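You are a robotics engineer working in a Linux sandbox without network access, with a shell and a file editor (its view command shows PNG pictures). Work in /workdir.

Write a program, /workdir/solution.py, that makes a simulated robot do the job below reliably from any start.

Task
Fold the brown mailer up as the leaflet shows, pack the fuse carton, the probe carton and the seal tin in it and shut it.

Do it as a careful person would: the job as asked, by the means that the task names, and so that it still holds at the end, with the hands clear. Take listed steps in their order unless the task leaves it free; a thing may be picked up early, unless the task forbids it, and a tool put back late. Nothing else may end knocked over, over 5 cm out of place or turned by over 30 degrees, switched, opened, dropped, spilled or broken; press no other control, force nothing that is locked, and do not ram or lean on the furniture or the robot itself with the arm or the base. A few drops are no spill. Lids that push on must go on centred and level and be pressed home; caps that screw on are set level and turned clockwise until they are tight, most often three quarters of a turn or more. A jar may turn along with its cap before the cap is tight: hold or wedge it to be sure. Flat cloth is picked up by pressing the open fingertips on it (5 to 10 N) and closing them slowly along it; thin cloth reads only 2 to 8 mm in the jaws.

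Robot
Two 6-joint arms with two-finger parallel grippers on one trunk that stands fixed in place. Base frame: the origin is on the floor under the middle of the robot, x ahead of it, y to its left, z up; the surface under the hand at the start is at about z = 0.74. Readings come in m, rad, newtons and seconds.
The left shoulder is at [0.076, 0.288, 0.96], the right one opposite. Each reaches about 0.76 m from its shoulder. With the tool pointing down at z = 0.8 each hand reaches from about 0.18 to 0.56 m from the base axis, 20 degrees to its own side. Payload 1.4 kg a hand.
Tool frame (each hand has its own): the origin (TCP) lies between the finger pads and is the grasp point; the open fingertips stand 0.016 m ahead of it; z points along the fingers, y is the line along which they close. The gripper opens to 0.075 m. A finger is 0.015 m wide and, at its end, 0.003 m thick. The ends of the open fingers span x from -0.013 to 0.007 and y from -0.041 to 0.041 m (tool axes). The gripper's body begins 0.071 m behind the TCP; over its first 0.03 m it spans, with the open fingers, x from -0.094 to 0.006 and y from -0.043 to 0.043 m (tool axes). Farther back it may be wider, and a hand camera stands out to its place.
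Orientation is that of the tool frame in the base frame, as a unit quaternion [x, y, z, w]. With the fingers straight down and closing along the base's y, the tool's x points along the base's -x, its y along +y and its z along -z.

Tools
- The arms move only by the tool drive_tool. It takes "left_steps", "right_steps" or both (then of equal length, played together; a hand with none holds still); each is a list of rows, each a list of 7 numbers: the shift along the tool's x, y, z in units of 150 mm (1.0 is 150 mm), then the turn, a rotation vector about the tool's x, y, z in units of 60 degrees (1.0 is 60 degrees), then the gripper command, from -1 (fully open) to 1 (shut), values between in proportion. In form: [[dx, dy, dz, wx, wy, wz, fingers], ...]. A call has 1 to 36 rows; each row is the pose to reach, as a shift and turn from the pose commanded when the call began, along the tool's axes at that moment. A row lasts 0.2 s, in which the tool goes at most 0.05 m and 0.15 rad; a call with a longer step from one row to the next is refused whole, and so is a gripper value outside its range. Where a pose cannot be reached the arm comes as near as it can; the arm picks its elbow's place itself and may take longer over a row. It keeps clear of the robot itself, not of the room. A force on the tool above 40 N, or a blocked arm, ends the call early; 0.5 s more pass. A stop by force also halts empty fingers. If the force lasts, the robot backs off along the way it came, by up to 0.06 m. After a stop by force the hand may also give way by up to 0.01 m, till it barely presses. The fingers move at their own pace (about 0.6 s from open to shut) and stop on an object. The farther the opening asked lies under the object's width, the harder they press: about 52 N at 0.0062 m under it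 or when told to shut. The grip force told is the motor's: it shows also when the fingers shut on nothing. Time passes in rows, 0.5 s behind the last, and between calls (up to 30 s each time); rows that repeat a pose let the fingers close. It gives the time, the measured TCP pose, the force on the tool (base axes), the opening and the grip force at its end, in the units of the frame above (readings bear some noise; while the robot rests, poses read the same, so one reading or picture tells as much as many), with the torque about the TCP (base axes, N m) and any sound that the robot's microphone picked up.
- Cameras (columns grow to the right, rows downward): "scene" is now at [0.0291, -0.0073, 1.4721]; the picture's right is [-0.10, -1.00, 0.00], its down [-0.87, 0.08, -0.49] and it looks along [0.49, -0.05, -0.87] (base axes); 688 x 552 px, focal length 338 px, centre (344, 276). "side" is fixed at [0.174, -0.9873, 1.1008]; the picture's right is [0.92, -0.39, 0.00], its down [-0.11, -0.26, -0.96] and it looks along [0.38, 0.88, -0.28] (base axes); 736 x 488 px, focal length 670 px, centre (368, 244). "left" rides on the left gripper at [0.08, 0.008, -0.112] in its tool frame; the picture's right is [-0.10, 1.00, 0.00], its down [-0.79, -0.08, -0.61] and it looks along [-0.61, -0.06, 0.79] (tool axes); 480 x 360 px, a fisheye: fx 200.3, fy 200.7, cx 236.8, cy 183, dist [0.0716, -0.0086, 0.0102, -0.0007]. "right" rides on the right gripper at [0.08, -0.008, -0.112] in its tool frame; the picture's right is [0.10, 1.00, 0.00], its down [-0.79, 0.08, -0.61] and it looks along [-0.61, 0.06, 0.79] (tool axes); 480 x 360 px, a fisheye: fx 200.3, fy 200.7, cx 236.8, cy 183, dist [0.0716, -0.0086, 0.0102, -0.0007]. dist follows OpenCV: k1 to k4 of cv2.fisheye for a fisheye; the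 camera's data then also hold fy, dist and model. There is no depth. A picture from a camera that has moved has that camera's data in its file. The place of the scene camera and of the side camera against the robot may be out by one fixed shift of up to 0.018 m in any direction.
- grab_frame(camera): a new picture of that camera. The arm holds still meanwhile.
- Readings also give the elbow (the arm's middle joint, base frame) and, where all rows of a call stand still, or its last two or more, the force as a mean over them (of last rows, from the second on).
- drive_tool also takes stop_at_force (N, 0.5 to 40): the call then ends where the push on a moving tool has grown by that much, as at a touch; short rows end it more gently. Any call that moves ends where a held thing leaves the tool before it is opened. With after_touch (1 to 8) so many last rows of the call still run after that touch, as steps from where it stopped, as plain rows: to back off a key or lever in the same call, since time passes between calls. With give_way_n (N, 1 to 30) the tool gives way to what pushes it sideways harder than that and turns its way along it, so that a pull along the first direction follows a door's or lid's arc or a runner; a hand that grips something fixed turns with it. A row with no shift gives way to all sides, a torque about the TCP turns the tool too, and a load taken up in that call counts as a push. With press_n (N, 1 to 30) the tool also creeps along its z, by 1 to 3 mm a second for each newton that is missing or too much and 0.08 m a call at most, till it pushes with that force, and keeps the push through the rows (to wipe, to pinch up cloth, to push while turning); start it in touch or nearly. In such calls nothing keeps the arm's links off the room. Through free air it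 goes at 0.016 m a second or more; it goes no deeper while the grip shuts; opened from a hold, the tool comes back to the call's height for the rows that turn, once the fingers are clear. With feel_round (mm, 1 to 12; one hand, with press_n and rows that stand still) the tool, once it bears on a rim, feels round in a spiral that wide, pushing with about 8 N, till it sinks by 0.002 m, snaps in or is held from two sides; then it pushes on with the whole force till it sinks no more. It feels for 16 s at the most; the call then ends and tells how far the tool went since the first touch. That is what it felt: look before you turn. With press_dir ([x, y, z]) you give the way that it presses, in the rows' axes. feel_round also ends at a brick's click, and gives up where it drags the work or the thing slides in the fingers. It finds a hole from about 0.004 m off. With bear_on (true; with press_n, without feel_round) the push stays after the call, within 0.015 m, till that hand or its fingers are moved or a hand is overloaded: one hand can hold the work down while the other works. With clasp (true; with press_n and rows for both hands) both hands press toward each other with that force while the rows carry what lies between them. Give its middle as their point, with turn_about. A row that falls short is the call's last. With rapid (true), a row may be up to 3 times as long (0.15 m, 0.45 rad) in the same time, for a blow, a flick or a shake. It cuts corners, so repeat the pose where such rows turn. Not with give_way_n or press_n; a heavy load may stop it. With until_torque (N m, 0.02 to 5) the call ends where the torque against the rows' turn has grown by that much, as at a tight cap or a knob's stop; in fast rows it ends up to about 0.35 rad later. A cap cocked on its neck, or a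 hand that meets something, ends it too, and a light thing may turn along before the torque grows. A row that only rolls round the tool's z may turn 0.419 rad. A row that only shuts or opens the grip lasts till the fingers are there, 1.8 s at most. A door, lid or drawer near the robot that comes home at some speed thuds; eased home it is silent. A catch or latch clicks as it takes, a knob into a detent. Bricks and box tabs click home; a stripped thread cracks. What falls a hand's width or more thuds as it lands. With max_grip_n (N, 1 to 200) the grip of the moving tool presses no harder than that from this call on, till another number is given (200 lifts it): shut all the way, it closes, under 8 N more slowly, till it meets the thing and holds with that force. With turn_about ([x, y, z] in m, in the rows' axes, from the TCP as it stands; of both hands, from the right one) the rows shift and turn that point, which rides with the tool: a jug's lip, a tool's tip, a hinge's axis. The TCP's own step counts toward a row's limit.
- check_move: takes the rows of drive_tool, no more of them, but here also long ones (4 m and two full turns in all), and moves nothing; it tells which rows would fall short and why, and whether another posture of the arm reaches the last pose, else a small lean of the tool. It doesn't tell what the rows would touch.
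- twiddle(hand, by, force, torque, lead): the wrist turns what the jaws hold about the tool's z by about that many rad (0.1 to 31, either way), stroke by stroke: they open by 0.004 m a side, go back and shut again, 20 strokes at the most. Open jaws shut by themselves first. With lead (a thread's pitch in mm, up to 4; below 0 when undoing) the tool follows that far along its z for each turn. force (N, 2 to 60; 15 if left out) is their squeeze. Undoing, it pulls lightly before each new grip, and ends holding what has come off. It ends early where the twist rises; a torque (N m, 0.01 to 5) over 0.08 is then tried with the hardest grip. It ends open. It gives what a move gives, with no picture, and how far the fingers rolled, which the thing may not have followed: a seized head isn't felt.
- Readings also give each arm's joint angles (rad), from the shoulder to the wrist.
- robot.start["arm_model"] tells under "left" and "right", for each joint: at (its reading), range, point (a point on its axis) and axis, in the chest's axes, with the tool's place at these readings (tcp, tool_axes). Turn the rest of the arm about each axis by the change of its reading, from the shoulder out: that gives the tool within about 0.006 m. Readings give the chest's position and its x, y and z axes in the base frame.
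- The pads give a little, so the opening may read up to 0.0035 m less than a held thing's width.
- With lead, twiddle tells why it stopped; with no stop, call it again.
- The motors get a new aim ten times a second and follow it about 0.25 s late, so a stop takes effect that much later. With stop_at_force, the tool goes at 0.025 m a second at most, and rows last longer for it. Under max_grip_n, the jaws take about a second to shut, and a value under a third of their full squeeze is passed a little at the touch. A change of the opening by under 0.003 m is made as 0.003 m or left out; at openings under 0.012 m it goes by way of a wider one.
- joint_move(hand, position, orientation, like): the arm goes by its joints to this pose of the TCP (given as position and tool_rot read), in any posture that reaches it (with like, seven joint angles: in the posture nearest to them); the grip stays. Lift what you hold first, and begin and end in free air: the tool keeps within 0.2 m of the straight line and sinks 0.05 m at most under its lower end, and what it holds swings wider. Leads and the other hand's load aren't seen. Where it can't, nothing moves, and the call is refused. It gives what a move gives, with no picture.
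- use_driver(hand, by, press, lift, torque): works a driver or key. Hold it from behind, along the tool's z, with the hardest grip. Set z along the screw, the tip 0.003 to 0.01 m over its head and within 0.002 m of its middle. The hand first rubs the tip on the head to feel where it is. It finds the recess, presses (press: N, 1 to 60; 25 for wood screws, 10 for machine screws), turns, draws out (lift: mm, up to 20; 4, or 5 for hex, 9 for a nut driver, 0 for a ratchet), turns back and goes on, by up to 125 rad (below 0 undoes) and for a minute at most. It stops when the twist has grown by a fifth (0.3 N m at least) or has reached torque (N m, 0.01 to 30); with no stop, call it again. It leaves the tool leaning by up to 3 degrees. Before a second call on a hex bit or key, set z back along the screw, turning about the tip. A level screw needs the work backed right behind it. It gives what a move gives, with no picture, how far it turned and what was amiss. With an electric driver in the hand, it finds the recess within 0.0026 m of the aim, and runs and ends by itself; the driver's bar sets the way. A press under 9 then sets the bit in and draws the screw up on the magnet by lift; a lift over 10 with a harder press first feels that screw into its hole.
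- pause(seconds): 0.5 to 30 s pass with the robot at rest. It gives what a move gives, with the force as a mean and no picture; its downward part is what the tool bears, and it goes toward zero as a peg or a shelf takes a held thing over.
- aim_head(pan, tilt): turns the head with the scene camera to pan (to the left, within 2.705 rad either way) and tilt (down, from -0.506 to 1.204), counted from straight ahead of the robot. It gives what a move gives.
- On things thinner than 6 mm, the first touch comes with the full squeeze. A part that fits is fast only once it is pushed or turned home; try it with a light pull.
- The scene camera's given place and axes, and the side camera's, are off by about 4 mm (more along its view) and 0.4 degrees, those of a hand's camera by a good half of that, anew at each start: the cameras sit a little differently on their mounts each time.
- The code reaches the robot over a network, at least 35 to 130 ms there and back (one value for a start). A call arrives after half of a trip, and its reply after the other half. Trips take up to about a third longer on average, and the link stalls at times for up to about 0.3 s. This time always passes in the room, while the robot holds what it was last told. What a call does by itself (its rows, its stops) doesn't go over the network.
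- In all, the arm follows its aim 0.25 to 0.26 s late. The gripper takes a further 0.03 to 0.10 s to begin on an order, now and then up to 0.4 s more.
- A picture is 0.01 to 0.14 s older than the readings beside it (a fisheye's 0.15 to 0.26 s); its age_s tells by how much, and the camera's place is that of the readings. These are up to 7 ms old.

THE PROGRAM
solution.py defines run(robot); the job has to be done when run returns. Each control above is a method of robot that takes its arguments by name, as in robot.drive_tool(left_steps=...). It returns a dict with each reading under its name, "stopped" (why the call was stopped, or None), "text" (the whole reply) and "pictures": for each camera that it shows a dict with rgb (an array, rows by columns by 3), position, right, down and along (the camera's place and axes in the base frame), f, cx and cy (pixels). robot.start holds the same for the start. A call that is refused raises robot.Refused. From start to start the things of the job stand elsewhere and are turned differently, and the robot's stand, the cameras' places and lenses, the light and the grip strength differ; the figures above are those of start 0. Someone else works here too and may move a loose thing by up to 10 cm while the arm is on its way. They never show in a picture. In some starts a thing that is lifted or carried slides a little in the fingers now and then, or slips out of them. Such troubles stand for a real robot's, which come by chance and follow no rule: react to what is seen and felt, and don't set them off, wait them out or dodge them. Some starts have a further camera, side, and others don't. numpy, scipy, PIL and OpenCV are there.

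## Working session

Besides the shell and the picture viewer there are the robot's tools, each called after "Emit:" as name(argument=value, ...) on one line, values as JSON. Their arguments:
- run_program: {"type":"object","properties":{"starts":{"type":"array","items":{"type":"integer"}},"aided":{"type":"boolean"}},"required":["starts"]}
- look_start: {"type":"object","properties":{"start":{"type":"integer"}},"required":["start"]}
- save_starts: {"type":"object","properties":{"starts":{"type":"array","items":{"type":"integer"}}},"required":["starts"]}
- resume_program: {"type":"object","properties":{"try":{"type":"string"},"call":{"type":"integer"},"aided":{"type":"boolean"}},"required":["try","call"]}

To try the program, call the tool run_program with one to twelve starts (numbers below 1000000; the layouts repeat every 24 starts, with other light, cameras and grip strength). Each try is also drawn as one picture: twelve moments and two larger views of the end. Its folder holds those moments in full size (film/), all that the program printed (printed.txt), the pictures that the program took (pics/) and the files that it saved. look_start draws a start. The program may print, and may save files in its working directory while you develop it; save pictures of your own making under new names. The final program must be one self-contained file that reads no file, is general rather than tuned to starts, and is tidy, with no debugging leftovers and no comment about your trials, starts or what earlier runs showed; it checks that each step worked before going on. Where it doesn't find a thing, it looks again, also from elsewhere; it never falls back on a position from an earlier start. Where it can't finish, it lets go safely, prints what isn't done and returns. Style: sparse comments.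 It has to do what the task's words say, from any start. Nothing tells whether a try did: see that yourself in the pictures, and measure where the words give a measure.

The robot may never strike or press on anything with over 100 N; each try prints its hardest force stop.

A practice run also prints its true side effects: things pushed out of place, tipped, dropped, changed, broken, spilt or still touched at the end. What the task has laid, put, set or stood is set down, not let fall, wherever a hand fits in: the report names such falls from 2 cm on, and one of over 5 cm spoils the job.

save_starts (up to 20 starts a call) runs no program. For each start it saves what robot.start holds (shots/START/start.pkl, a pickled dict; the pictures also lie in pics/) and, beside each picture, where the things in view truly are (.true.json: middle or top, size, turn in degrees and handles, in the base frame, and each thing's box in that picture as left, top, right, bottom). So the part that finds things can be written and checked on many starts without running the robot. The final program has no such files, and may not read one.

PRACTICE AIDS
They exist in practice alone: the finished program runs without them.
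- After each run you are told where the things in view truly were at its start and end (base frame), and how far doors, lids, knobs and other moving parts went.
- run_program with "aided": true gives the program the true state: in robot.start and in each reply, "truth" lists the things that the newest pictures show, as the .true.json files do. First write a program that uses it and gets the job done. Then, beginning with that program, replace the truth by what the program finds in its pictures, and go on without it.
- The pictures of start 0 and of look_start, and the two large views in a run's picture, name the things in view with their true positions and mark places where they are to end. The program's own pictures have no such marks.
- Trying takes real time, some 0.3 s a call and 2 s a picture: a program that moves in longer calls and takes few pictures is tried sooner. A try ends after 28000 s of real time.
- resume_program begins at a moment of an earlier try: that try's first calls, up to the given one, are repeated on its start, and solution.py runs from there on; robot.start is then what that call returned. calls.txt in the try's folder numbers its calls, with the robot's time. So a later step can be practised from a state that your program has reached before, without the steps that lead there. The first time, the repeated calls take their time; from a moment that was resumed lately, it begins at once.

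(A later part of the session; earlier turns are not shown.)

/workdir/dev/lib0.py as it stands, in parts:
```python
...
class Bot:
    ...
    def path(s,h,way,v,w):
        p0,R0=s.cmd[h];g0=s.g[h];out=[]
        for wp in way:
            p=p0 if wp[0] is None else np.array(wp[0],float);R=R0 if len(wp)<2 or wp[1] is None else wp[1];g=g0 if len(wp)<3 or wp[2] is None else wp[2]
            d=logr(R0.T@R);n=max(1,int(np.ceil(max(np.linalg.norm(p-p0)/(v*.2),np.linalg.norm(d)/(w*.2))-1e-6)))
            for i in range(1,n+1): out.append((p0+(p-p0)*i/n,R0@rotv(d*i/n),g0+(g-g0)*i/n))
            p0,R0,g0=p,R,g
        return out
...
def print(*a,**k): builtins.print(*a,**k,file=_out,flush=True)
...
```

```bash
cd /workdir/runs; cat ../dev/o.sh; sed -n '/DONE 10/,$p' 048_start23/out.txt | sed 's/ box \[.*//' | grep -v "^\[[0-9]*\] [a-z ]*$" | cut -c1-200; sed -n '/DONE 10/,$p' 048_start10/out.txt | grep "found\|fit\|set down [lr]\|down [lr]\|gripped [lr]" | cut -c1-200
```

```text
#!/bin/bash
# compact log: o.sh RUN [regex of angles to keep]
grep -v "\]     [lr] at" /workdir/runs/$1*/out.txt | python3 -c "
import sys,re
keep=sys.argv[1]
for l in sys.stdin:
    l=l.rstrip()
    if ' box [' in l:
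        h,*r=re.split(r' (?=[a-z_+-]+=)',l); l=re.sub(r'^\[\d+\] .*? box','      box',h)+' '+' '.join(sorted(x for x in r if re.search(keep,x)))
    print(re.sub(r'(?<=\S)  +',' ',l)[:190])
" "${2:-.}"
== DONE 10 the left side real 1624
[569] fit  m=0.86 n=298 [455.2   4.1 739.9] -86.7 | true [459, 0, 741] -88.0 
[573] -- move the mailer
[577] fit  m=0.98 n=202 [406.3   1.5 740. ] -89.4 | true [410, -3, 741] -91.0 
[578] found prob [334.7 448.3] 30 ([346, 443, 750] -153.0 0) | fuse [220.4 381.2] 16 ([232, 382, 748] 14.0 0) | seal [ 251.9 -416.7] 0 ([248, -416, 748] -86.0 0)
[581] found prob [335.3 448.3] 28 ([346, 443, 750] -153.0 0) | fuse [220.4 381.2] 16 ([232, 382, 748] 14.0 0) | seal [ 251.9 -416.7] 0 ([248, -416, 748] -86.0 0)
[582] down l at [-446.   -69.9    6.7] off [ 1.5 -3.6  4.7] push [ -3.1   5.9 -12.6] felt [ -4.5   5.3 -15.6] w 59.6
[585] gripped l at [-446.2  -68.7    8.2] off [ 1.3 -2.4 -1. ] push [-0.3  0.4 -0.7] felt [-0.2 -0.2  0.2] w 33.6
[591] fit  m=0.91 n=410 [405.9   0.9 740. ] -89.4 | true [410, -3, 741] -91.0 front=86~0(90)
[592] set down l at [-44.1   4.   11. ] off [ 2.5 -0.5  6. ] push [ 0.1  1.4 -2.9] felt [ 0.1  1.4 -4.7] w 33.6
[595] -- pack the probe carton
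[597] fit  m=0.97 n=204 [406.9   2.7 740. ] -90.0 | true [410, -2, 741] -91.0 
[598] found prob [729.3 549. ] 95 ([412, 42, 753] 178.0 0) | fuse [220.4 381.2] 16 ([232, 382, 748] 14.0 0) | seal [ 251.9 -416.7] 0 ([248, -416, 748] -86.0 0)
[602] -- pack the probe carton
[604] fit  m=0.98 n=200 [406.9   2.8 740. ] -90.1 | true [410, -2, 741] -91.0 
[605] found prob [729.3 549. ] 95 ([412, 42, 753] 178.0 0) | fuse [220.4 381.2] 16 ([232, 382, 748] 14.0 0) | seal [ 251.9 -416.7] 0 ([248, -416, 748] -86.0 0)
[609] -- pack the probe carton
[611] fit  m=0.99 n=201 [407.    2.7 740. ] -90.1 | true [410, -2, 741] -91.0 
[612] found prob [729.3 549. ] 95 ([412, 42, 753] 178.0 0) | fuse [220.4 381.2] 16 ([232, 382, 748] 14.0 0) | seal [ 251.9 -416.7] 0 ([248, -416, 748] -86.0 0)
[616] -- pack the probe carton
[618] fit  m=0.98 n=201 [406.9   2.7 740. ] -90.0 | true [410, -2, 741] -91.0 
[619] found prob [729.3 549. ] 95 ([412, 42, 753] 178.0 0) | fuse [220.4 381.2] 16 ([232, 382, 748] 14.0 0) | seal [ 251.9 -416.7] 0 ([248, -416, 748] -86.0 0)
[623] -- pack the probe carton
[625] fit  m=0.98 n=202 [406.9   2.7 740. ] -90.1 | true [410, -2, 741] -91.0 
[626] found prob [729.3 549. ] 95 ([412, 42, 753] 178.0 0) | fuse [220.4 381.2] 16 ([232, 382, 748] 14.0 0) | seal [ 251.9 -416.7] 0 ([248, -416, 748] -86.0 0)
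== FAILED packing Failed('could not pack the probe carton')
  File "/workdir/dev/src/z_job.py", line 29, in step
    raise Failed(f"could not {what}")

[539] fit  m=0.98 n=297 [448.3  -8.6 739.9] -89.1 | true [447, -12, 741] -90.0 
[547] fit  m=0.98 n=226 [405.2   2.  740. ] -89.4 | true [403, -2, 741] -90.0 
[548] found prob [583.1 383.2] -3 ([585, 377, 750] 176.0 0) | fuse [276.9 378.5] 65 ([289, 376, 748] 46.0 0) | seal [ 343.2 -410.6] 0 ([334, -412, 748] -94.0 0)
[551] found prob [584.7 384. ] -3 ([585, 377, 750] 176.0 0) | fuse [276.9 378.5] 65 ([289, 376, 748] 46.0 0) | seal [ 343.2 -410.6] 0 ([334, -412, 748] -94.0 0)
[552] down l at [-378.8  183.     6. ] off [ 1.3 -0.5  4. ] push [-0.2  0.6 -1.3] felt [-0.1  3.7 -3.3] w 60.0
[555] gripped l at [-378.9  181.     6.9] off [ 1.2 -2.5 -1.6] push [-0.2  0.6 -0.3] felt [ 0.1 -0.3  0.3] w 35.1
[561] fit  m=0.91 n=435 [405.    2.4 740. ] -89.6 | true [403, -2, 741] -90.0 front=86~0(90)
[562] set down l at [-42.9   4.4  11.1] off [2.7 0.4 6.1] push [ 0.2  1.5 -2.7] felt [ 0.9  2.3 -5.6] w 35.1
[567] fit  m=0.99 n=224 [405.7   2.9 740. ] -90.0 | true [404, -1, 741] -91.0 
[568] found prob [408.5  43.1] 4 IN[-40.2   2.8   3. ] ([407, 41, 753] 179.0 0) | fuse [276.9 378.5] 65 ([289, 376, 748] 46.0 0) | seal [ 343.2 -410.6] 0 ([334, -412, 748] -94.0 0)
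[569] found prob [408.5  43.1] 4 IN[-40.2   2.8   3. ] ([407, 41, 753] 179.0 0) | fuse [277.1 378.6] 63 ([289, 376, 748] 46.0 0) | seal [ 343.2 -410.6] 0 ([334, -412, 748] -94.0 0)
[572] found prob [408.5  43.1] 4 IN[-40.2   2.8   3. ] ([407, 41, 753] 179.0 0) | fuse [249.1 465.6] 51 ([254, 468, 748] 46.0 0) | seal [ 343.2 -410.6] 0 ([334, -412, 748] -94.0 0)
[575] found prob [408.5  43.1] 4 IN[-40.2   2.8   3. ] ([407, 41, 753] 179.0 0) | fuse [249.7 474.4] 48 ([254, 468, 748] 46.0 0) | seal [ 343.2 -410.6] 0 ([334, -412, 748] -94.0 0)
[576] down l at [-470.7 -157.1    6.9] off [ 0.9 -1.2  4.8] push [ -4.9   2.8 -11.1] felt [ -7.    3.  -21.7] w 73.4
[579] gripped l at [-471.2 -155.1    9.5] off [0.4 0.8 0.1] push [-0.4  0.1  0.1] felt [-0.2 -0.7  0.3] w 47.3
[585] fit  m=0.95 n=430 [405.3   2.9 740. ] -90.0 | true [404, -1, 741] -91.0 front=85~0(90) tuck=16~2(nan)
[586] set down l at [ 3.7  4.6 10.7] off [4.6 0.2 5.7] push [ 0.2  1.4 -2.3] felt [-0.8  1.2 -4.3] w 45.8
[591] fit  m=0.98 n=229 [406.7   3.4 740. ] -89.8 | true [404, -1, 741] -91.0 
[592] found prob [408.5  43.1] 4 IN[-39.6   1.9   3. ] ([408, 46, 753] 176.0 0) | fuse [424.1  65.8] -2 ([409, -5, 751] -5.0 0) | seal [ 343.2 -410.6] 0 ([334, -412, 748] -94.0 0)
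[595] found prob [408.5  43.1] 4 IN[-39.6   1.9   3. ] ([408, 45, 753] 176.0 0) | fuse [550.7  15.9] -84 ([409, -6, 751] -5.0 0) | seal [ 343.2 -410.6] 0 ([334, -412, 748] -94.0 0)
[598] found prob [408.5  43.1] 4 IN[-39.6   1.9   3. ] ([408, 45, 753] 176.0 0) | fuse [619.2 -70.7] -13 ([409, -6, 751] -5.0 0) | seal [ 343.2 -410.6] 0 ([334, -412, 748] -94.0 0)
[605] fit  m=0.98 n=246 [334.6  -3.1 740. ] -112.1 | true [332, -6, 741] -113.0 
[606] found prob [408.5  43.1] 4 IN[-70.5  51.2   3.1] ([352, 36, 753] 157.0 0) | fuse [515.1  66.4] -12 ([334, -15, 751] -24.0 0) | seal [ 343.2 -410.6] 0 ([334, -412, 748] -94.0 0)
[609] fit  m=0.97 n=305 [333.4  -3.8 740. ] -111.9 | true [332, -6, 741] -113.0 
[617] fit  m=0.98 n=221 [402.1  -2.6 740. ] -90.3 | true [400, -7, 741] -91.0 
[623] fit  m=0.98 n=233 [304.9  27.4 740. ] -93.7 | true [303, 25, 741] -94.0 
[624] found prob [408.5  43.1] 4 IN[-22.4 102.3   3. ] ([312, 69, 753] 174.0 0) | fuse [479.  96.] -94 ([315, 13, 751] -6.0 0) | seal [ 343.2 -410.6] 0 ([334, -412, 748] -94.0 0)
[627] fit  m=0.97 n=279 [304.2  26.6 740. ] -93.6 | true [303, 25, 741] -94.0 
[635] fit  m=0.98 n=224 [401.6  -1.8 740. ] -90.5 | true [399, -6, 741] -91.0 
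[641] fit  m=0.98 n=226 [400.6  -4.7 740. ] -90.8 | true [398, -9, 741] -92.0 
[642] found prob [408.5  43.1] 4 IN[-47.9   7.1   3. ] ([405, 35, 753] 177.0 0) | fuse [614.   61.7] -90 ([411, -20, 751] -4.0 0) | seal [ 343.2 -410.6] 0 ([334, -412, 748] -94.0 0)
```

```bash
cd /workdir/runs; sed -n '1,/DONE 1 /p' 048_start7/out.txt | cut -c1-200; sed -n '/DONE 10/,$p' 048_start7/out.txt | grep "found\|fit\|set down [lr]\|down [lr]\|gripped [lr]" | cut -c1-200
```

```text
[5] fit  m=0.87 n=202 [382.6  45.9 740. ] 36.4 | true [367, 39, 741] 37.0 
[38] fit  m=1.00 n=176 [367.9  42.1 740. ] 37.2 | true [367, 39, 741] 37.0 
[39] found prob [419.  353.9] 93 ([420, 349, 750] 92.0 0) | fuse None ([343, 433, 748] -144.0 0) | seal None ([328, -216, 748] 68.0 0)
[40] found prob [419.  353.9] 93 ([420, 349, 750] 92.0 0) | fuse [338.3 435. ] 36 ([343, 433, 748] -144.0 0) | seal None ([328, -216, 748] 68.0 0)
[41] found prob [419.  353.9] 93 ([420, 349, 750] 92.0 0) | fuse [338.3 435. ] 36 ([343, 433, 748] -144.0 0) | seal [ 327.5 -214.4] 0 ([328, -216, 748] 68.0 0)
== checkpoint 1 call 41 t=79
== DONE 0 finding the things real 57
stand [557.5 -95. ] -75.0 limits [ 185.   745.  -548.4  748. ] doubt [np.float64(3.4), np.float64(3.1)]
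[44] found prob [419.  353.9] 93 ([420, 349, 750] 92.0 0) | fuse [338.3 435. ] 36 ([343, 433, 748] -144.0 0) | seal [ 326.7 -213.4] 0 ([328, -216, 748] 68.0 0)
[45] down r at [-189.5 -179.6    2.8] off [-2.3 -1.   2.1] push [ 1.5 -0.5 -3.8] felt [ 2.3 -2.2 -9.6] w 75.0
[46] down box [367, 39, 741] 37.0 0 
[48] gripped r at [-188.7 -179.3    5.3] off [-1.4 -0.7  0. ] push [ 0.4  0.1 -0.6] felt [-0.1  0.1  0.1] w 52.7
[49] gripped box [367, 39, 741] 37.0 0 
[52] set down r at [-298.2 -341.5    3.7] off [ 1.3 -1.4  3.1] push [ 0.7 -1.2 -4. ] felt [ 0.7 -1.6 -6. ] w 52.7
[53] set down box [367, 39, 741] 37.0 0 
[55] -- set the seal tin aside
[57] found prob [419.  353.9] 93 ([420, 349, 750] 92.0 0) | fuse [338.3 435. ] 36 ([343, 433, 748] -144.0 0) | seal [ 340.7 -412.7] 0 ([337, -415, 748] 46.0 0)
[60] found prob [419.  353.9] 93 ([420, 349, 750] 92.0 0) | fuse [338.7 440. ] 37 ([343, 433, 748] -144.0 0) | seal [ 340.7 -412.7] 0 ([337, -415, 748] 46.0 0)
[61] down l at [215.7 336.    5.2] off [-1.6  1.4  4.4] push [ 2.7 -0.5 -6.5] felt [ 3.4  0.3 -8.1] w 69.0
[62] down box [367, 39, 741] 37.0 0 
[64] gripped l at [217.7 337.5  10. ] off [0.3 2.9 2.4] push [ 1.3 -0.6 -3. ] felt [0.5 0.3 0.1] w 43.5
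[65] gripped box [367, 39, 741] 37.0 0 
[68] set down l at [243.9 375.9   7.3] off [-0.8 -0.7  6.4] push [ 2.9 -0.  -7.2] felt [ 2.5 -0.3 -8.9] w 43.5
[69] set down box [367, 39, 741] 37.0 0 
   ![70] heard: crack
[71] -- set the fuse carton aside
[73] found prob [419.  353.9] 93 ([420, 349, 750] 92.0 0) | fuse [334.2 482.4] 34 ([340, 481, 748] -146.0 0) | seal [ 340.7 -412.7] 0 ([337, -415, 748] 46.0 0)
[76] found prob [417.1 352.4] 93 ([420, 349, 750] 92.0 0) | fuse [334.2 482.4] 34 ([340, 481, 748] -146.0 0) | seal [ 340.7 -412.7] 0 ([337, -415, 748] 46.0 0)
[77] down l at [225.6 219.5   3.8] off [-1.3  2.2  3. ] push [ 0.4 -0.3 -1.7] felt [ 1.5 -0.9 -4.7] w 59.5
[78] down box [367, 39, 741] 37.0 0 
[80] gripped l at [224.2 219.4   7.6] off [-2.7  2.   1.3] push [ 0.4 -0.2 -1.2] felt [-0.3 -0.1  0.4] w 35.5
[81] gripped box [367, 39, 741] 37.0 0 
[84] set down l at [234.  460.9   7.1] off [0.8 0.2 6.3] push [ 2.4  0.5 -6.6] felt [ 2.5  0.  -8.1] w 35.7
[85] set down box [367, 39, 741] 37.0 0 
   ![86] heard: crack
[87] -- set the probe carton aside
[89] found prob [277.7 547. ] 50 ([281, 542, 750] 49.0 0) | fuse [334.2 482.4] 34 ([340, 481, 748] -146.0 0) | seal [ 340.7 -412.7] 0 ([337, -415, 748] 46.0 0)
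== checkpoint 2 call 89 t=152
== DONE 1 making room real 121
[601] fit  m=0.88 n=298 [435.8   3.3 739.9] -88.9 | true [436, -4, 741] -90.0 
[609] fit  m=0.88 n=240 [405.3   1.5 740. ] -89.4 | true [406, -5, 741] -90.0 
[610] found prob [272.9 549.9] 50 ([281, 542, 750] 49.0 0) | fuse [334.2 482.4] 34 ([340, 481, 748] -146.0 0) | seal [ 340.7 -412.7] 0 ([337, -415, 748] 46.0 0)
[613] found prob [273.4 552.1] 50 ([281, 542, 750] 49.0 0) | fuse [334.2 482.4] 34 ([340, 481, 748] -146.0 0) | seal [ 340.7 -412.7] 0 ([337, -415, 748] 46.0 0)
[614] down l at [-558.3 -120.2    8.1] off [ 1.2 -0.8  6.2] push [ -4.1   3.6 -10.2] felt [ -5.1   3.  -12.3] w 59.5
[617] gripped l at [-557.6 -120.    11.5] off [ 1.9 -0.6  0.9] push [-1.3  1.2 -2.9] felt [ 0.3 -0.2  0.3] w 30.7
[623] fit  m=0.85 n=456 [404.5   1.9 740. ] -89.4 | true [406, -5, 741] -90.0 front=86~0(90)
[624] set down l at [-43.3  16.2  11.9] off [2.4 1.4 6.9] push [ 0.4  1.5 -3. ] felt [ 0.1  2.1 -5.2] w 31.0
[629] fit  m=0.90 n=235 [406.3   1.2 740. ] -89.5 | true [407, -6, 741] -90.0 
[630] found prob [733.6 650.8] 96 ([408, 36, 753] -1.0 0) | fuse [334.2 482.4] 34 ([340, 481, 748] -146.0 0) | seal [ 340.7 -412.7] 0 ([337, -415, 748] 46.0 0)
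[636] fit  m=0.90 n=235 [406.2   1.2 740. ] -89.6 | true [407, -6, 741] -90.0 
[637] found prob [733.6 650.8] 96 ([408, 36, 753] -1.0 0) | fuse [334.2 482.4] 34 ([340, 481, 748] -146.0 0) | seal [ 340.7 -412.7] 0 ([337, -415, 748] 46.0 0)
[643] fit  m=0.90 n=235 [406.2   1.2 740. ] -89.6 | true [407, -6, 741] -90.0 
[644] found prob [733.6 650.8] 96 ([408, 36, 753] -1.0 0) | fuse [334.2 482.4] 34 ([340, 481, 748] -146.0 0) | seal [ 340.7 -412.7] 0 ([337, -415, 748] 46.0 0)
[650] fit  m=0.89 n=235 [406.2   1.2 740. ] -89.6 | true [407, -6, 741] -90.0 
[651] found prob [733.6 650.8] 96 ([408, 36, 753] -1.0 0) | fuse [334.2 482.4] 34 ([340, 481, 748] -146.0 0) | seal [ 340.7 -412.7] 0 ([337, -415, 748] 46.0 0)
[657] fit  m=0.89 n=235 [406.2   1.2 740.1] -89.6 | true [407, -6, 741] -90.0 
[658] found prob [733.6 650.8] 96 ([408, 36, 753] -1.0 0) | fuse [334.2 482.4] 34 ([340, 481, 748] -146.0 0) | seal [ 340.7 -412.7] 0 ([337, -415, 748] 46.0 0)
```

```bash
cd /workdir/dev; cat src/e_find.py; cat mont.py; ls ../runs/048_start23/pics | tail -42 | tr '\n' ' '
```

```text
class Plan:
    """The bench seen from above, as a grid of cells on which pictures and outlines can be compared."""

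    def __init__(self, step, height=0.0, xs=(60, 1040), ys=(-800, 800)):
        self.step, self.corner = step, vec(xs[0], ys[0])
        x, y = np.meshgrid(np.arange(*xs, step), np.arange(*ys, step))
        self.points = np.stack([x, y, np.full(x.shape, BENCH + height)], -1)

    def of(self, pic, image):
        uv = pic.project(self.points)
        return pic.sample(image.astype(np.float32), uv) * pic.in_view(uv)

    def stencil(self, outlines, yaw, radius):
        half = int(radius / self.step)
        mask = np.zeros((2 * half + 1,) * 2, np.uint8)
        for outline in outlines:
            cells = np.array(outline, float)[:, :2] @ rot(EZ, yaw)[:2, :2].T / self.step + half
            cv2.fillPoly(mask, [np.round(cells * 8).astype(np.int32)], 1, shift=3)
        return mask.astype(np.float32)

    def search(self, layers, yaws, radius, allowed=1.0):
        """The pose at which outlines cover most of their maps; each layer's mean counts toward the score."""
        best = (-np.inf, None)
        for yaw in yaws:
            score = 0.0
            for image, inside, outside in layers:
                stencil = self.stencil(inside, yaw, radius) * (1 - self.stencil(outside, yaw, radius))
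                score = score + cv2.filter2D(image, -1, stencil / stencil.sum(), borderType=cv2.BORDER_CONSTANT)
            cell = np.unravel_index(np.argmax(score * allowed), score.shape)
            best = max(best, (score[cell], flat_pose(*self.points[cell][:2], yaw)), key=lambda pair: pair[0])
        return best


def rectangle(xs, ys):
    return [(xs[0], ys[0]), (xs[1], ys[0]), (xs[1], ys[1]), (xs[0], ys[1])]


def tones(pic):
    """Which pixels are clearly lighter than the bench, and which of these are white."""
    grey, plan = pic.colour.mean(2), Plan(8.0, 0, (320, 620), (-400, 500))
    bare = plan.of(pic, ~pic.card) > 0.99
    level = np.percentile(plan.of(pic, grey)[bare], 60) if bare.any() else np.median(grey)
    light = grey > 1.3 * level + 12
    return light, light & (np.abs(pic.warmth) < 0.19)


def find_blank(pics):
    plan = Plan(5.0)
    seen = sum(plan.of(pic, 2.0 * pic.card - 1) for pic in pics).clip(-1, 1)
    panels = [outline for _, _, _, outline in PANELS.values()]
    around = [np.array(outline) + shift for outline in panels for shift in product((-25, 25), repeat=2)]
    score, T = plan.search([(seen, panels, []), (-0.5 * seen, around, panels)], range(0, 360, 5), 360)
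    return Mailer(T) if score > 0.5 else None


def find_bench(pic):
    """How near to the robot and how far to its left the bench is seen to reach."""
    light, white = tones(pic)

    def floor_lines(plan, axis):
        floor, bench = (plan.of(pic, mask & ~pic.card).sum(axis) for mask in (white, ~light))
        return plan.points.mean(axis)[(floor > 0.4 * bench) & (floor > 70), axis]

    near = max(floor_lines(Plan(2.0, 0, (150, 380), (-350, 450)), 0), default=179) + 6
    return near, min(floor_lines(Plan(2.0, 0, (near + 30, near + 480), (400, 800)), 1), default=800) - 6


BOARD, BOARD_LEAN = (428.0, 305.0), 31.0


def on_board(points):
    return np.array([(a, b * sind(BOARD_LEAN), b * cosd(BOARD_LEAN)) for a, b in points])


def find_stand(pic):
    """The pose of the leaflet's stand: origin at the left end of its lower edge, x along that edge."""
    light, white = tones(pic)
    drawings = on_board((a + da, b + db) for a in (75, 215, 355) for b in (45, 130, 215)
                        for da, db in ((0, 0), (-18, 0), (18, 0), (0, -12), (0, 12)))
    gutters = on_board(product((10, 145, 285, 420), range(10, 260, 20)))
    margins = on_board(product(range(20, 420, 25), (6, 295)))
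    before = block(range(20, 420, 25), [-10], [0])
    layers = [(cv2.GaussianBlur((2 * mask.astype(np.float32) - 1) * (pic.hidden == 0), (0, 0), 1.5), points)
              for mask, points in ((pic.card, drawings), (white, gutters), (white, margins), (~light, before))]
    best = (-np.inf, vec(720, -150, -95))
    for step, count in ((vec(10, 10, 3), vec(22, 30, 11)), (vec(2.5, 2.5, 1), vec(6, 6, 4))):
        xs, ys, yaws = (middle + s * np.arange(-n, n + 1) for middle, s, n in zip(best[1], step, count))
        places = block(xs, ys, [BENCH])
        for yaw in yaws:
            score = sum(pic.sample(image, pic.project(places[:, None] + points @ rot(EZ, yaw).T)).mean(1) for image, points in layers)
            best = max(best, (score.max(), vec(*places[score.argmax(), :2], yaw)), key=lambda pair: pair[0])
    return flat_pose(*best[1]) if best[0] > 2 else None


def stand_balls(T):
    board = on_board(product(np.linspace(5, BOARD[0] - 5, 18), np.linspace(0, BOARD[1] - 5, 13))) + (0, 10, 0)
    return balls(apply(T, np.vstack([board, block([5], range(30, 190, 25), [0])])), 17.0)


def stand_piece(T):
    return apply(T, np.vstack([on_board(rectangle((0, BOARD[0]), (0, BOARD[1]))), block((0, BOARD[0]), [190], [0])]))


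class Item:
    """One of the things to pack; its frame lies under its middle, with x along its length."""

    def __init__(self, name, size, colour):
        self.name, self.size, self.colour = name, vec(*size), colour
        self.round, self.T, self.packed = size[0] == size[1], None, False

    def outline(self, margin=0.0):
        a, b = self.size[:2] / 2 + margin
        return np.array([(a * cosd(t), a * sind(t)) for t in range(0, 360, 15)] if self.round else rectangle((-a, a), (-b, b)))

    def corners(self, T=None):
        return apply(self.T if T is None else T, [(x, y, z) for x, y in self.outline() for z in (0, self.size[2])])

    def balls(self, T=None):
        radius = self.size[2] / 2
        ring = np.vstack([resample(self.outline(-radius + 1), 8), [(0, 0)]])
        return balls(apply(self.T if T is None else T, np.column_stack([ring, np.full(len(ring), radius)])), radius)

    def mask(self, pic):
        if self.colour == "white":
            return tones(pic)[1]
        _, g, b = pic.colour.transpose(2, 0, 1)
        own = pic.warmth < -0.42 if self.colour == "blue" else (g + 8 > 1.7 * (b + 8)) & (pic.warmth > 0.7)
        filled = np.zeros(pic.size, np.uint8)
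        joined = cv2.morphologyEx(own.astype(np.uint8), cv2.MORPH_CLOSE, np.ones((5, 5), np.uint8))
        for contour in cv2.findContours(joined, cv2.RETR_EXTERNAL, cv2.CHAIN_APPROX_SIMPLE)[0]:
            cv2.fillConvexPoly(filled, cv2.convexHull(contour), 1)
        return filled > 0


def make_items():
    return [Item("probe carton", (85, 36, 20), "white"), Item("fuse carton", (72, 44, 16), "yellow"),
            Item("seal tin", (53, 53, 16), "blue")]


def find_item(pics, item, xs, ys, level=BENCH):
    """The pose of an item that lies flat somewhere in a part of the bench, or None."""
    plan, masks = Plan(3.0, level - BENCH + item.size[2] - 3, xs, ys), [item.mask(pic) for pic in pics]
    views = np.maximum(sum(plan.of(pic, np.ones(pic.size)) for pic in pics), 1)
    seen = sum(plan.of(pic, mask * 1.3 - 0.3) for pic, mask in zip(pics, masks)) / views
    layers = [(seen, [item.outline()], []), (-1.6 * np.maximum(seen, 0), [item.outline(22)], [item.outline(9)])]
    score, T = plan.search(layers, [0] if item.round else range(0, 180, 10), 85)
    if score < 0.33:
        return None
    T[2, 3] = level
    ways = np.array([(cosd(t), sind(t)) for t in range(0, 360, 10)])

    def extent(pic, T):
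        uv = pic.project(item.corners(T))
        return uv[(uv @ ways.T).argmax(0)]

    for reach in (10.0, 6.0, 4.0):
        rows, misses = [np.diag([0.05, 0.05, 0.05])], [np.zeros(3)]
        for pic, mask in zip(pics, masks):
            near = np.zeros(pic.size, np.uint8)
            grown = apply(T, [(x, y, z) for x, y in item.outline(reach) for z in (0, item.size[2])])
            pic.fill(near, cv2.convexHull(pic.project(grown).astype(np.float32))[:, 0])
            pixels = np.argwhere(mask & (near > 0) & (pic.hidden == 0))[:, ::-1]
            if len(pixels) < 30:
                continue
            ends = extent(pic, T)
            ok = pic.in_view(ends) & pic.in_view(ends + 3 * ways)
            reached = np.sum(ends * ways, axis=1)
            nudges = [flat_pose(T[0, 3] + dx, T[1, 3] + dy, yaw_of(T) + turn, level) for dx, dy, turn in np.eye(3)]
            J = np.column_stack([np.sum(extent(pic, N) * ways, axis=1) - reached for N in nudges])
            miss = (pixels @ ways.T).max(0) + 0.3 - reached
            weight = ok / (1 + (miss / (0.3 * reach * np.linalg.norm(J[:, :2], axis=1).mean() + 1)) ** 2)
            rows.append(J * weight[:, None])
            misses.append(miss * weight)
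        dx, dy, turn = np.linalg.lstsq(np.vstack(rows), np.concatenate(misses), None)[0]
        T = flat_pose(T[0, 3] + dx, T[1, 3] + dy, yaw_of(T) + turn * (not item.round), level)
    return T
import sys,glob
from PIL import Image,ImageDraw
import numpy as np
# mont.py run_glob cols width names...   name may be  007_side or 007_side:x0,y0,x1,y1
d=sorted(glob.glob('/workdir/runs/'+sys.argv[1]+'*'))[-1];cols=int(sys.argv[2]);w=int(sys.argv[3]);ims=[]
for n in sys.argv[4:]:
    n,_,c=n.partition(':')
    for f in sorted(glob.glob(f'{d}/pics/{n}*.png'))or sorted(glob.glob(f'{d}/{n}*.png')):
        im=Image.open(f).convert('RGB')
        if c: im=im.crop(tuple(map(int,c.split(','))))
        im=Image.fromarray((255*(np.array(im)/255)**.7).astype('u1')).resize((w,int(w*im.height/im.width)),Image.LANCZOS)
        ImageDraw.Draw(im).text((3,3),f.split('/')[-1][:-4],fill=(255,0,0),font_size=16);ims.append(im)
h=max(i.height for i in ims);W=Image.new('RGB',(cols*w,h*((len(ims)+cols-1)//cols)))
for i,im in enumerate(ims):W.paste(im,(i%cols*w,i//cols*h))
W.save('/workdir/pics/m.png');print(d,len(ims),W.size)
602_left.json 602_left.png 610_scene.json 610_scene.png 611_scene.json 611_scene.png 613_scene.json 613_scene.png 614_left.json 614_left.png 616_left.json 616_left.png 619_left.json 619_left.png 623_scene.json 623_scene.png 624_left.json 624_left.png 626_left.json 626_left.png 630_scene.json 630_scene.png 631_scene.json 631_scene.png 637_scene.json 637_scene.png 638_scene.json 638_scene.png 644_scene.json 644_scene.png 645_scene.json 645_scene.png 651_scene.json 651_scene.png 652_scene.json 652_scene.png 658_scene.json 658_scene.png 659_scene.json 659_scene.png 660_side.json 660_side.png 
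```

```bash
cd /workdir/dev; cat src/d_vision.py src/f_eyes.py
```

```text
class Picture:
    """A camera picture with its lens, its place and a map of how brown each pixel is."""

    def __init__(self, name, data, cast=None):
        self.name, self.rgb = name, np.asarray(data["rgb"])
        R = Rotation.from_matrix(np.column_stack([data["right"], data["down"], data["along"]])).as_matrix()
        self.T = pose(np.array(data["position"]) * 1000, R)
        self.f = vec(data["f"], data.get("fy", data["f"]))
        self.centre = vec(data["cx"], data["cy"]) - 0.5
        self.dist = np.array(data["dist"]) if data.get("model") == "fisheye" else None
        self.size = self.rgb.shape[:2]
        self.cast = self.colour_cast() if cast is None else cast
        self.colour = cv2.GaussianBlur(self.rgb.astype(np.float32), (0, 0), 0.7) / self.cast
        r, g, b = self.colour.transpose(2, 0, 1)
        self.warmth = np.log((r + 8) / (b + 8))
        self.brown = r - b
        self.card = (self.warmth > 0.2) & (self.warmth < 0.95) & (self.brown > 24) & (g > b) & (r > g)
        self.hidden = np.zeros(self.size, np.uint8)
        self.spread = np.diag(vec(0.8, 0.8, 0.8, 0.003, 0.003, 0.003) ** 2)

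    def colour_cast(self):
        px = cv2.blur(self.rgb.astype(np.float32), (5, 5))[::3, ::3].reshape(-1, 3)
        px = px[(px.min(1) > 25) & (px.max(1) < 245)]
        tint = np.log(px / px[:, 1:2])
        cold = tint[:, 0] - tint[:, 2] <= np.percentile(tint[:, 0] - tint[:, 2], 70)
        middle = np.median(tint[cold], axis=0)
        for _ in range(8):
            apart = np.linalg.norm(tint - middle, axis=1)
            middle = tint[apart < apart.min() + 0.09].mean(0)
        return np.exp(middle).astype(np.float32)

    def bend(self, theta):
        k, t2 = self.dist, theta ** 2
        return theta * (1 + t2 * (k[0] + t2 * (k[1] + t2 * (k[2] + t2 * k[3]))))

    def project(self, P):
        C = (np.asarray(P, float) - self.T[:3, 3]) @ self.T[:3, :3]
        if self.dist is None:
            return self.centre + self.f * C[..., :2] / np.maximum(C[..., 2:], 20)
        r = np.linalg.norm(C[..., :2], axis=-1, keepdims=True) + 1e-9
        theta = np.arctan2(r, C[..., 2:])
        return self.centre + self.f * C[..., :2] / r * (self.bend(np.minimum(theta, 1.45)) + np.maximum(theta - 1.45, 0))

    def on_plane(self, uv, z):
        xy = (np.asarray(uv, float) - self.centre) / self.f
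        if self.dist is not None:
            r = np.linalg.norm(xy, axis=-1, keepdims=True) + 1e-9
            theta = r.copy()
            for _ in range(12):
                theta -= 0.7 * (self.bend(theta) - r)
            xy = xy / r * np.tan(np.minimum(theta, 1.5))
        ray = np.concatenate([xy, np.ones_like(xy[..., :1])], -1) @ self.T[:3, :3].T
        return self.T[:3, 3] + ray * (z - self.T[2, 3]) / ray[..., 2:]

    def sample(self, image, uv, outside=0):
        uv = np.asarray(uv, np.float32)
        flat = uv if uv.ndim == 3 else uv[:, None]
        out = cv2.remap(image, flat, None, cv2.INTER_LINEAR, borderValue=outside)
        return out if uv.ndim == 3 else out[:, 0]

    def fill(self, mask, uv, value=1):
        cv2.fillPoly(mask, [np.round(np.clip(uv, -3000, 3000) * 8).astype(np.int32)], value, shift=3)

    def hide(self, pieces, margin):
        mask = np.zeros(self.size, np.uint8)
        for piece in pieces:
            P = edge_points(piece, 3)
            C = (P - self.T[:3, 3]) @ self.T[:3, :3]
            P = P[C[:, 2] > 0.1 * np.linalg.norm(C, axis=1)]
            if len(P) > 2:
                self.fill(mask, cv2.convexHull(self.project(P).astype(np.float32))[:, 0])
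        self.hidden |= cv2.dilate(mask, cv2.getStructuringElement(cv2.MORPH_ELLIPSE, (2 * margin + 1,) * 2))

    def in_view(self, uv):
        ok = self.sample(self.hidden.astype(np.float32), uv, outside=1) < 0.01
        if self.dist is not None:
            ok &= np.linalg.norm((uv - self.centre) / self.f, axis=-1) < 1.12
        return ok


def draw_mailer(pic, frames):
    mask = np.zeros(pic.size, np.uint8)
    for name, F in frames.items():
        pic.fill(mask, pic.project(apply(F, RIMS[name][1])))
    return mask


def mismatch(pics, box):
    """The number of pixels in which the pictures and the model disagree."""
    frames = box.frames()
    return sum(np.count_nonzero(((draw_mailer(pic, frames) > 0) != pic.card) & (pic.hidden == 0)) for pic in pics)


def relocate(pic, box):
    """The mailer, shifted and turned to where its silhouette covers most of the card in a picture."""
    seen = np.pad(((2 * pic.card.astype(np.float32) - 1) * (pic.hidden == 0))[::2, ::2], 32)
    best = (-np.inf, box)
    for turn in range(-42, 43, 6):
        T = box.T @ pose(R=rot(EZ, turn))
        score = cv2.matchTemplate(seen, draw_mailer(pic, box.but(T=T).frames())[::2, ::2].astype(np.float32), cv2.TM_CCORR)
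        shift = 2 * (vec(*np.unravel_index(score.argmax(), score.shape))[::-1] - 32)
        T[:3, 3] = pic.on_plane(pic.project(T[:3, 3]) + shift, BENCH)
        best = max(best, (score.max(), box.but(T=T)), key=lambda pair: pair[0])
    return best[1]


def outline_points(pic, frames):
    """Points of the mailer's silhouette in a picture: place, panel, pixel and outward direction."""
    P, ahead, beyond, panel = [], [], [], []
    for i, (name, F) in enumerate(frames.items()):
        rim = RIMS[name][0]
        p, t, n = apply(F, rim[:, :3]), rim[:, 3:6] @ F[:3, :3].T, rim[:, 6:] @ F[:3, :3].T
        sight = p - pic.T[:3, 3]
        normal = np.cross(sight, t)
        normal *= np.sign(np.sum(normal * n, axis=1, keepdims=True))
        normal /= np.linalg.norm(normal, axis=1, keepdims=True) + 1e-9
        p = p + HALF * np.sign(normal @ F[:3, 2])[:, None] * F[:3, 2]
        P.append(p)
        ahead.append(p + t)
        beyond.append(p + normal)
        panel.append(np.full(len(p), i))
    P, panel = np.vstack(P), np.concatenate(panel)
    uv = pic.project(P)
    t = pic.project(np.vstack(ahead)) - uv
    length = np.linalg.norm(t, axis=1) + 1e-9
    n = t[:, ::-1] * (1, -1) / length[:, None]
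    n *= np.sign(np.sum(n * (pic.project(np.vstack(beyond)) - uv), axis=1, keepdims=True))
    mask = draw_mailer(pic, frames).astype(np.float32)
    ok = (pic.sample(mask, uv + 2 * n) < 0.3) & (pic.sample(mask, uv + 4.5 * n) < 0.3)
    ok &= pic.in_view(uv) & pic.in_view(uv + 3 * n) & pic.in_view(uv - 3 * n)
    return P[ok], panel[ok], uv[ok], n[ok], np.minimum(length[ok] * 5 / 3, 1.0)


def find_edges(pic, uv, n, reach):
    """How far along n, in pixels, the card really ends; NaN where no edge shows."""
    s = np.arange(-reach - 3, reach + 3.1, 0.5)
    where = uv[:, None] + s[None, :, None] * n[:, None]
    profile = pic.sample(pic.brown, where)
    inside, outside = profile[:, :-12], profile[:, 12:]
    slope = profile[:, 4:-8] - profile[:, 8:-4]
    good = (inside > 22) & (outside < 0.55 * inside) & (slope > 5) & pic.in_view(where)[:, 12:]
    score = np.where(good, np.minimum(slope / np.maximum(inside, 1), 1), 0) * np.exp(-0.5 * (s[6:-6] / reach) ** 2)
    k = np.clip(score.argmax(1), 2, score.shape[1] - 3)
    rows, near = np.arange(len(k))[:, None], k[:, None] + np.arange(-2, 3)
    w = np.maximum(slope[rows, near] - 0.5 * slope[rows, near].max(1, keepdims=True), 0) + 1e-9
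    return np.where(score.max(1) > 0, (s[6:-6][near] * w).sum(1) / w.sum(1), np.nan)


def twisted(T, twist, centre):
    R = expm(twist[3:])
    return pose(centre + twist[:3] - R @ centre, R) @ T


def fit_mailer(pics, guess, shift=5.0, loose=None, lift=0.05, reach=(10, 7, 5, 3, 3, 2), spread=None):
    """Moves the model, its loose creases and the cameras until the silhouettes agree.

    shift is how far the mailer may have slid, loose tells by crease how far it may have turned.
    The result carries how sure each angle is and which share of each panel's rim was met."""
    loose = loose or {}
    names, order = list(loose), list(PANELS)
    m = 6 + len(names)
    sigma = np.r_[shift, shift, lift, lift / 80, lift / 80, shift / 120, np.radians([loose[k] for k in names])]
    prior = np.zeros((m + 6 * len(pics),) * 2)
    prior[:m, :m] = np.diag(sigma ** -2.0)
    prior[m:, m:] = np.linalg.inv(block_diag(*[pic.spread for pic in pics]) if spread is None else spread)
    moved = np.array([[k in lineage(panel) for k in names] for panel in order], float).reshape(len(order), -1)
    starts = [pic.T.copy() for pic in pics]
    x, box = np.zeros(len(prior)), guess.but()
    for r in reach:
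        frames = box.frames()
        H, g = prior.copy(), -prior @ x
        met, seen = np.zeros(len(order)), np.zeros(len(order))
        for i, pic in enumerate(pics):
            P, panel, uv, n, weight = outline_points(pic, frames)
            pic.match = 0.0
            if not len(P):
                continue
            d = find_edges(pic, uv, n, r)
            found = np.isfinite(d)
            d = np.where(found, d, 0)
            grad = np.column_stack([np.sum((pic.project(P + e) - uv) * n, axis=1) for e in np.eye(3)])
            J = np.zeros((len(P), len(x)))
            J[:, :3], J[:, 3:6] = grad, np.cross(P - box.T[:3, 3], grad)
            for j, k in enumerate(names):
                point, axis = crease_line(k)
                F = frames[k]
                J[:, 6 + j] = moved[panel, j] * (np.cross(P - apply(F, point), grad) @ (F[:3, :3] @ axis))
            J[:, m + 6 * i:m + 6 * i + 6] = -np.hstack([grad, np.cross(P - pic.T[:3, 3], grad)])
            w = found * weight / (1 + (d / (0.35 * r)) ** 2) ** 2 / (0.4 + 0.25 * r) ** 2
            H += J.T @ (J * w[:, None])
            g += J.T @ (w * d)
            pic.match = np.sum(weight * (found & (np.abs(d) < 1.5))) / max(weight.sum(), 1)
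            np.add.at(seen, panel, weight)
            np.add.at(met, panel, weight * (found & (np.abs(d) < 1.5)))
        x += np.linalg.solve(H, g)
        box = guess.but({k: guess.angles[k] + np.degrees(x[6 + j]) for j, k in enumerate(names)},
                        twisted(guess.T, x[:6], guess.T[:3, 3]))
        for i, pic in enumerate(pics):
            pic.T = twisted(starts[i], x[m + 6 * i:m + 6 * i + 6], starts[i][:3, 3])
    cov = np.linalg.inv(H)
    box.camera_shift, box.camera_cov = x[m:], cov[m:, m:]
    box.doubt = {k: np.degrees(np.sqrt(cov[6 + j, 6 + j])) for j, k in enumerate(names)}
    box.met, box.seen = dict(zip(order, met)), dict(zip(order, seen))
    box.match = met.sum() / max(seen.sum(), 1)
    return box


class Eyes:
    """Takes pictures, and learns from them how far the joints' readings and the cameras' places are off."""

    def __init__(self, rig):
        self.rig = rig
        arm = np.r_[np.radians([1.2, 1.0, 1.2, 2.5, 2.5, 3.0]), 2.5, 2.5, 2.5, 0.004, 0.004, 0.004]
        self.errors = np.zeros(30)
        self.cov = np.diag(np.r_[arm, arm, 10, 10, 10, 0.007, 0.007, 0.007] ** 2)

    def picture(self, name, data=None):
        pic = Picture(name, data or self.rig.robot.grab_frame(camera=name)["pictures"][name])
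        pic.given = pic.T.copy()
        self.place(pic)
        for arm in self.rig.arms.values():
            pieces = arm.shape().pieces()
            pic.hide(pieces[:3] if arm.name == name else pieces, 3 if name in (arm.name, "scene") else 5)
        pic.hide([PLATE], 3)
        return pic

    def place(self, pic):
        pic.gain = np.zeros((6, 30))
        if pic.name == "scene":
            R = pic.given[:3, :3]
            pic.T = pose(pic.given[:3, 3] + self.errors[24:27], R @ expm(self.errors[27:]))
            pic.gain[:, 24:] = block_diag(np.eye(3), R)
            pic.spread = np.diag(vec(0.3, 0.3, 0.3, 0.0004, 0.0004, 0.0004) ** 2)
            return
        arm, k = self.rig.arms[pic.name], 12 * HANDS.index(pic.name)
        q = arm.chain.ik(pic.given @ inv(arm.mount))
        q = arm.read_q if q is None else q
        T, J = arm.chain.jacobian(q + arm.error(q, arm.load()), arm.mount[:3, 3])
        pic.T = T @ arm.mount @ pose(self.errors[k + 6:k + 9], expm(self.errors[k + 9:k + 12]))
        pic.gain[:, k:k + 12] = np.hstack([J, block_diag(pic.T[:3, :3], pic.T[:3, :3])])

    def learn(self, pics, box, shift=15.0):
        """Fits the flat blank in pictures taken at one moment and refines the calibration by it."""
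        A = np.vstack([pic.gain for pic in pics])
        S = A @ self.cov @ A.T + 2 * block_diag(*[pic.spread for pic in pics])
        wide = np.sqrt(S.diagonal().reshape(-1, 6)[:, 3:].max()) > 0.02
        fitted = fit_mailer(pics, box, shift, reach=(25, 20, 14, 10, 7, 5, 3, 3, 2)[0 if wide else 3:], spread=S)
        good = [pic for pic in pics if pic.match > 0.8]
        if len(good) < len(pics):
            for pic in good:
                self.place(pic)
            return self.learn(good, box, shift) if good else None
        K = self.cov @ A.T @ np.linalg.inv(S)
        self.errors = self.errors + K @ fitted.camera_shift
        self.cov = self.cov - K @ (S - fitted.camera_cov) @ K.T
        for k, arm in enumerate(self.rig.arms.values()):
            before = arm.T
            arm.offset = self.errors[12 * k:12 * k + 6]
            arm.aim = arm.aim.but(T=arm.T @ inv(before) @ arm.aim.T)
        return fitted

    def doubt(self, arm, q):
        """How far off the fingertips may be in this posture, in mm."""
        k = 12 * HANDS.index(arm.name)
        J = arm.chain.jacobian(q, TIP)[1][:3]
        return np.sqrt(np.trace(J @ self.cov[k:k + 6, k:k + 6] @ J.T))
```

```bash
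cd /workdir/dev; python3 - <<'E'
import cv2,glob,numpy as np
def g(run,n):
    f=glob.glob(f'/workdir/runs/048_start{run}/pics/{n}*.png');return cv2.imread(f[0])
import os
for r in (23,10,7): print(r,[os.path.basename(f)[:-4] for f in sorted(glob.glob(f'/workdir/runs/048_start{r}/pics/*.png')) if 545<int(os.path.basename(f)[:3])<618])
E
```

```text
23 ['546_left', '550_scene', '551_right', '558_left', '560_left', '562_scene', '563_left', '567_left', '569_left', '571_left', '573_left', '575_left', '577_left', '579_left', '581_left', '583_left', '585_left', '587_left', '589_left', '591_left', '599_scene', '601_scene', '602_left', '610_scene', '611_scene', '613_scene', '614_left', '616_left']
10 ['547_left', '549_left', '551_left', '553_left', '555_left', '557_left', '565_scene', '567_scene', '568_left', '576_scene', '577_scene', '579_scene', '580_left', '582_left', '585_left', '589_scene', '590_left', '592_left', '596_scene', '597_scene', '598_scene', '600_scene', '601_left', '603_scene', '604_left', '606_left', '609_left', '613_scene', '614_left', '616_left']
7 ['547_scene', '548_left', '554_left', '556_left', '560_scene', '561_left', '565_left', '567_left', '571_scene', '572_left', '576_scene', '577_right', '584_left', '586_left', '588_scene', '589_left', '593_left', '595_left', '600_left', '602_left', '604_left', '606_left', '608_left', '610_left', '612_left', '614_left', '616_left']
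```

```bash
cd /workdir/dev; python3 - <<'E'
import cv2,glob,numpy as np
def g(run,n,crop=None,s=1):
    f=glob.glob(f'/workdir/runs/048_start{run}/pics/{n}*.png');im=cv2.imread(f[0])
    if crop: im=im[crop[1]:crop[3],crop[0]:crop[2]]
    return cv2.resize(im,(480,360),interpolation=cv2.INTER_CUBIC)
W=np.vstack([np.hstack([g(23,'614_left'),g(10,'604_left'),g(10,'580_left')]),np.hstack([g(23,'631_scene',(100,200,420,440)),g(10,'620_scene' if 0 else '621_scene',(100,200,420,440)) if glob.glob('/workdir/runs/048_start10/pics/621_scene*') else g(10,'597_scene',(100,200,420,440)),g(7,'645_scene',(100,200,420,440)) ])])
cv2.imwrite('/workdir/pics/m.png',W)
E
ls ../runs/048_start10/pics | grep png | tail -32 | tr '\n' ' '
```

```text
592_left.png 596_scene.png 597_scene.png 598_scene.png 600_scene.png 601_left.png 603_scene.png 604_left.png 606_left.png 609_left.png 613_scene.png 614_left.png 616_left.png 620_scene.png 621_scene.png 623_scene.png 624_left.png 626_scene.png 627_left.png 634_scene.png 635_scene.png 637_scene.png 638_left.png 646_scene.png 652_scene.png 653_scene.png 655_scene.png 656_left.png 664_scene.png 670_scene.png 671_scene.png 672_side.png Traceback (most recent call last):
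  File "<stdin>", line 6, in <module>
  File "<stdin>", line 3, in g
IndexError: list index out of range
```

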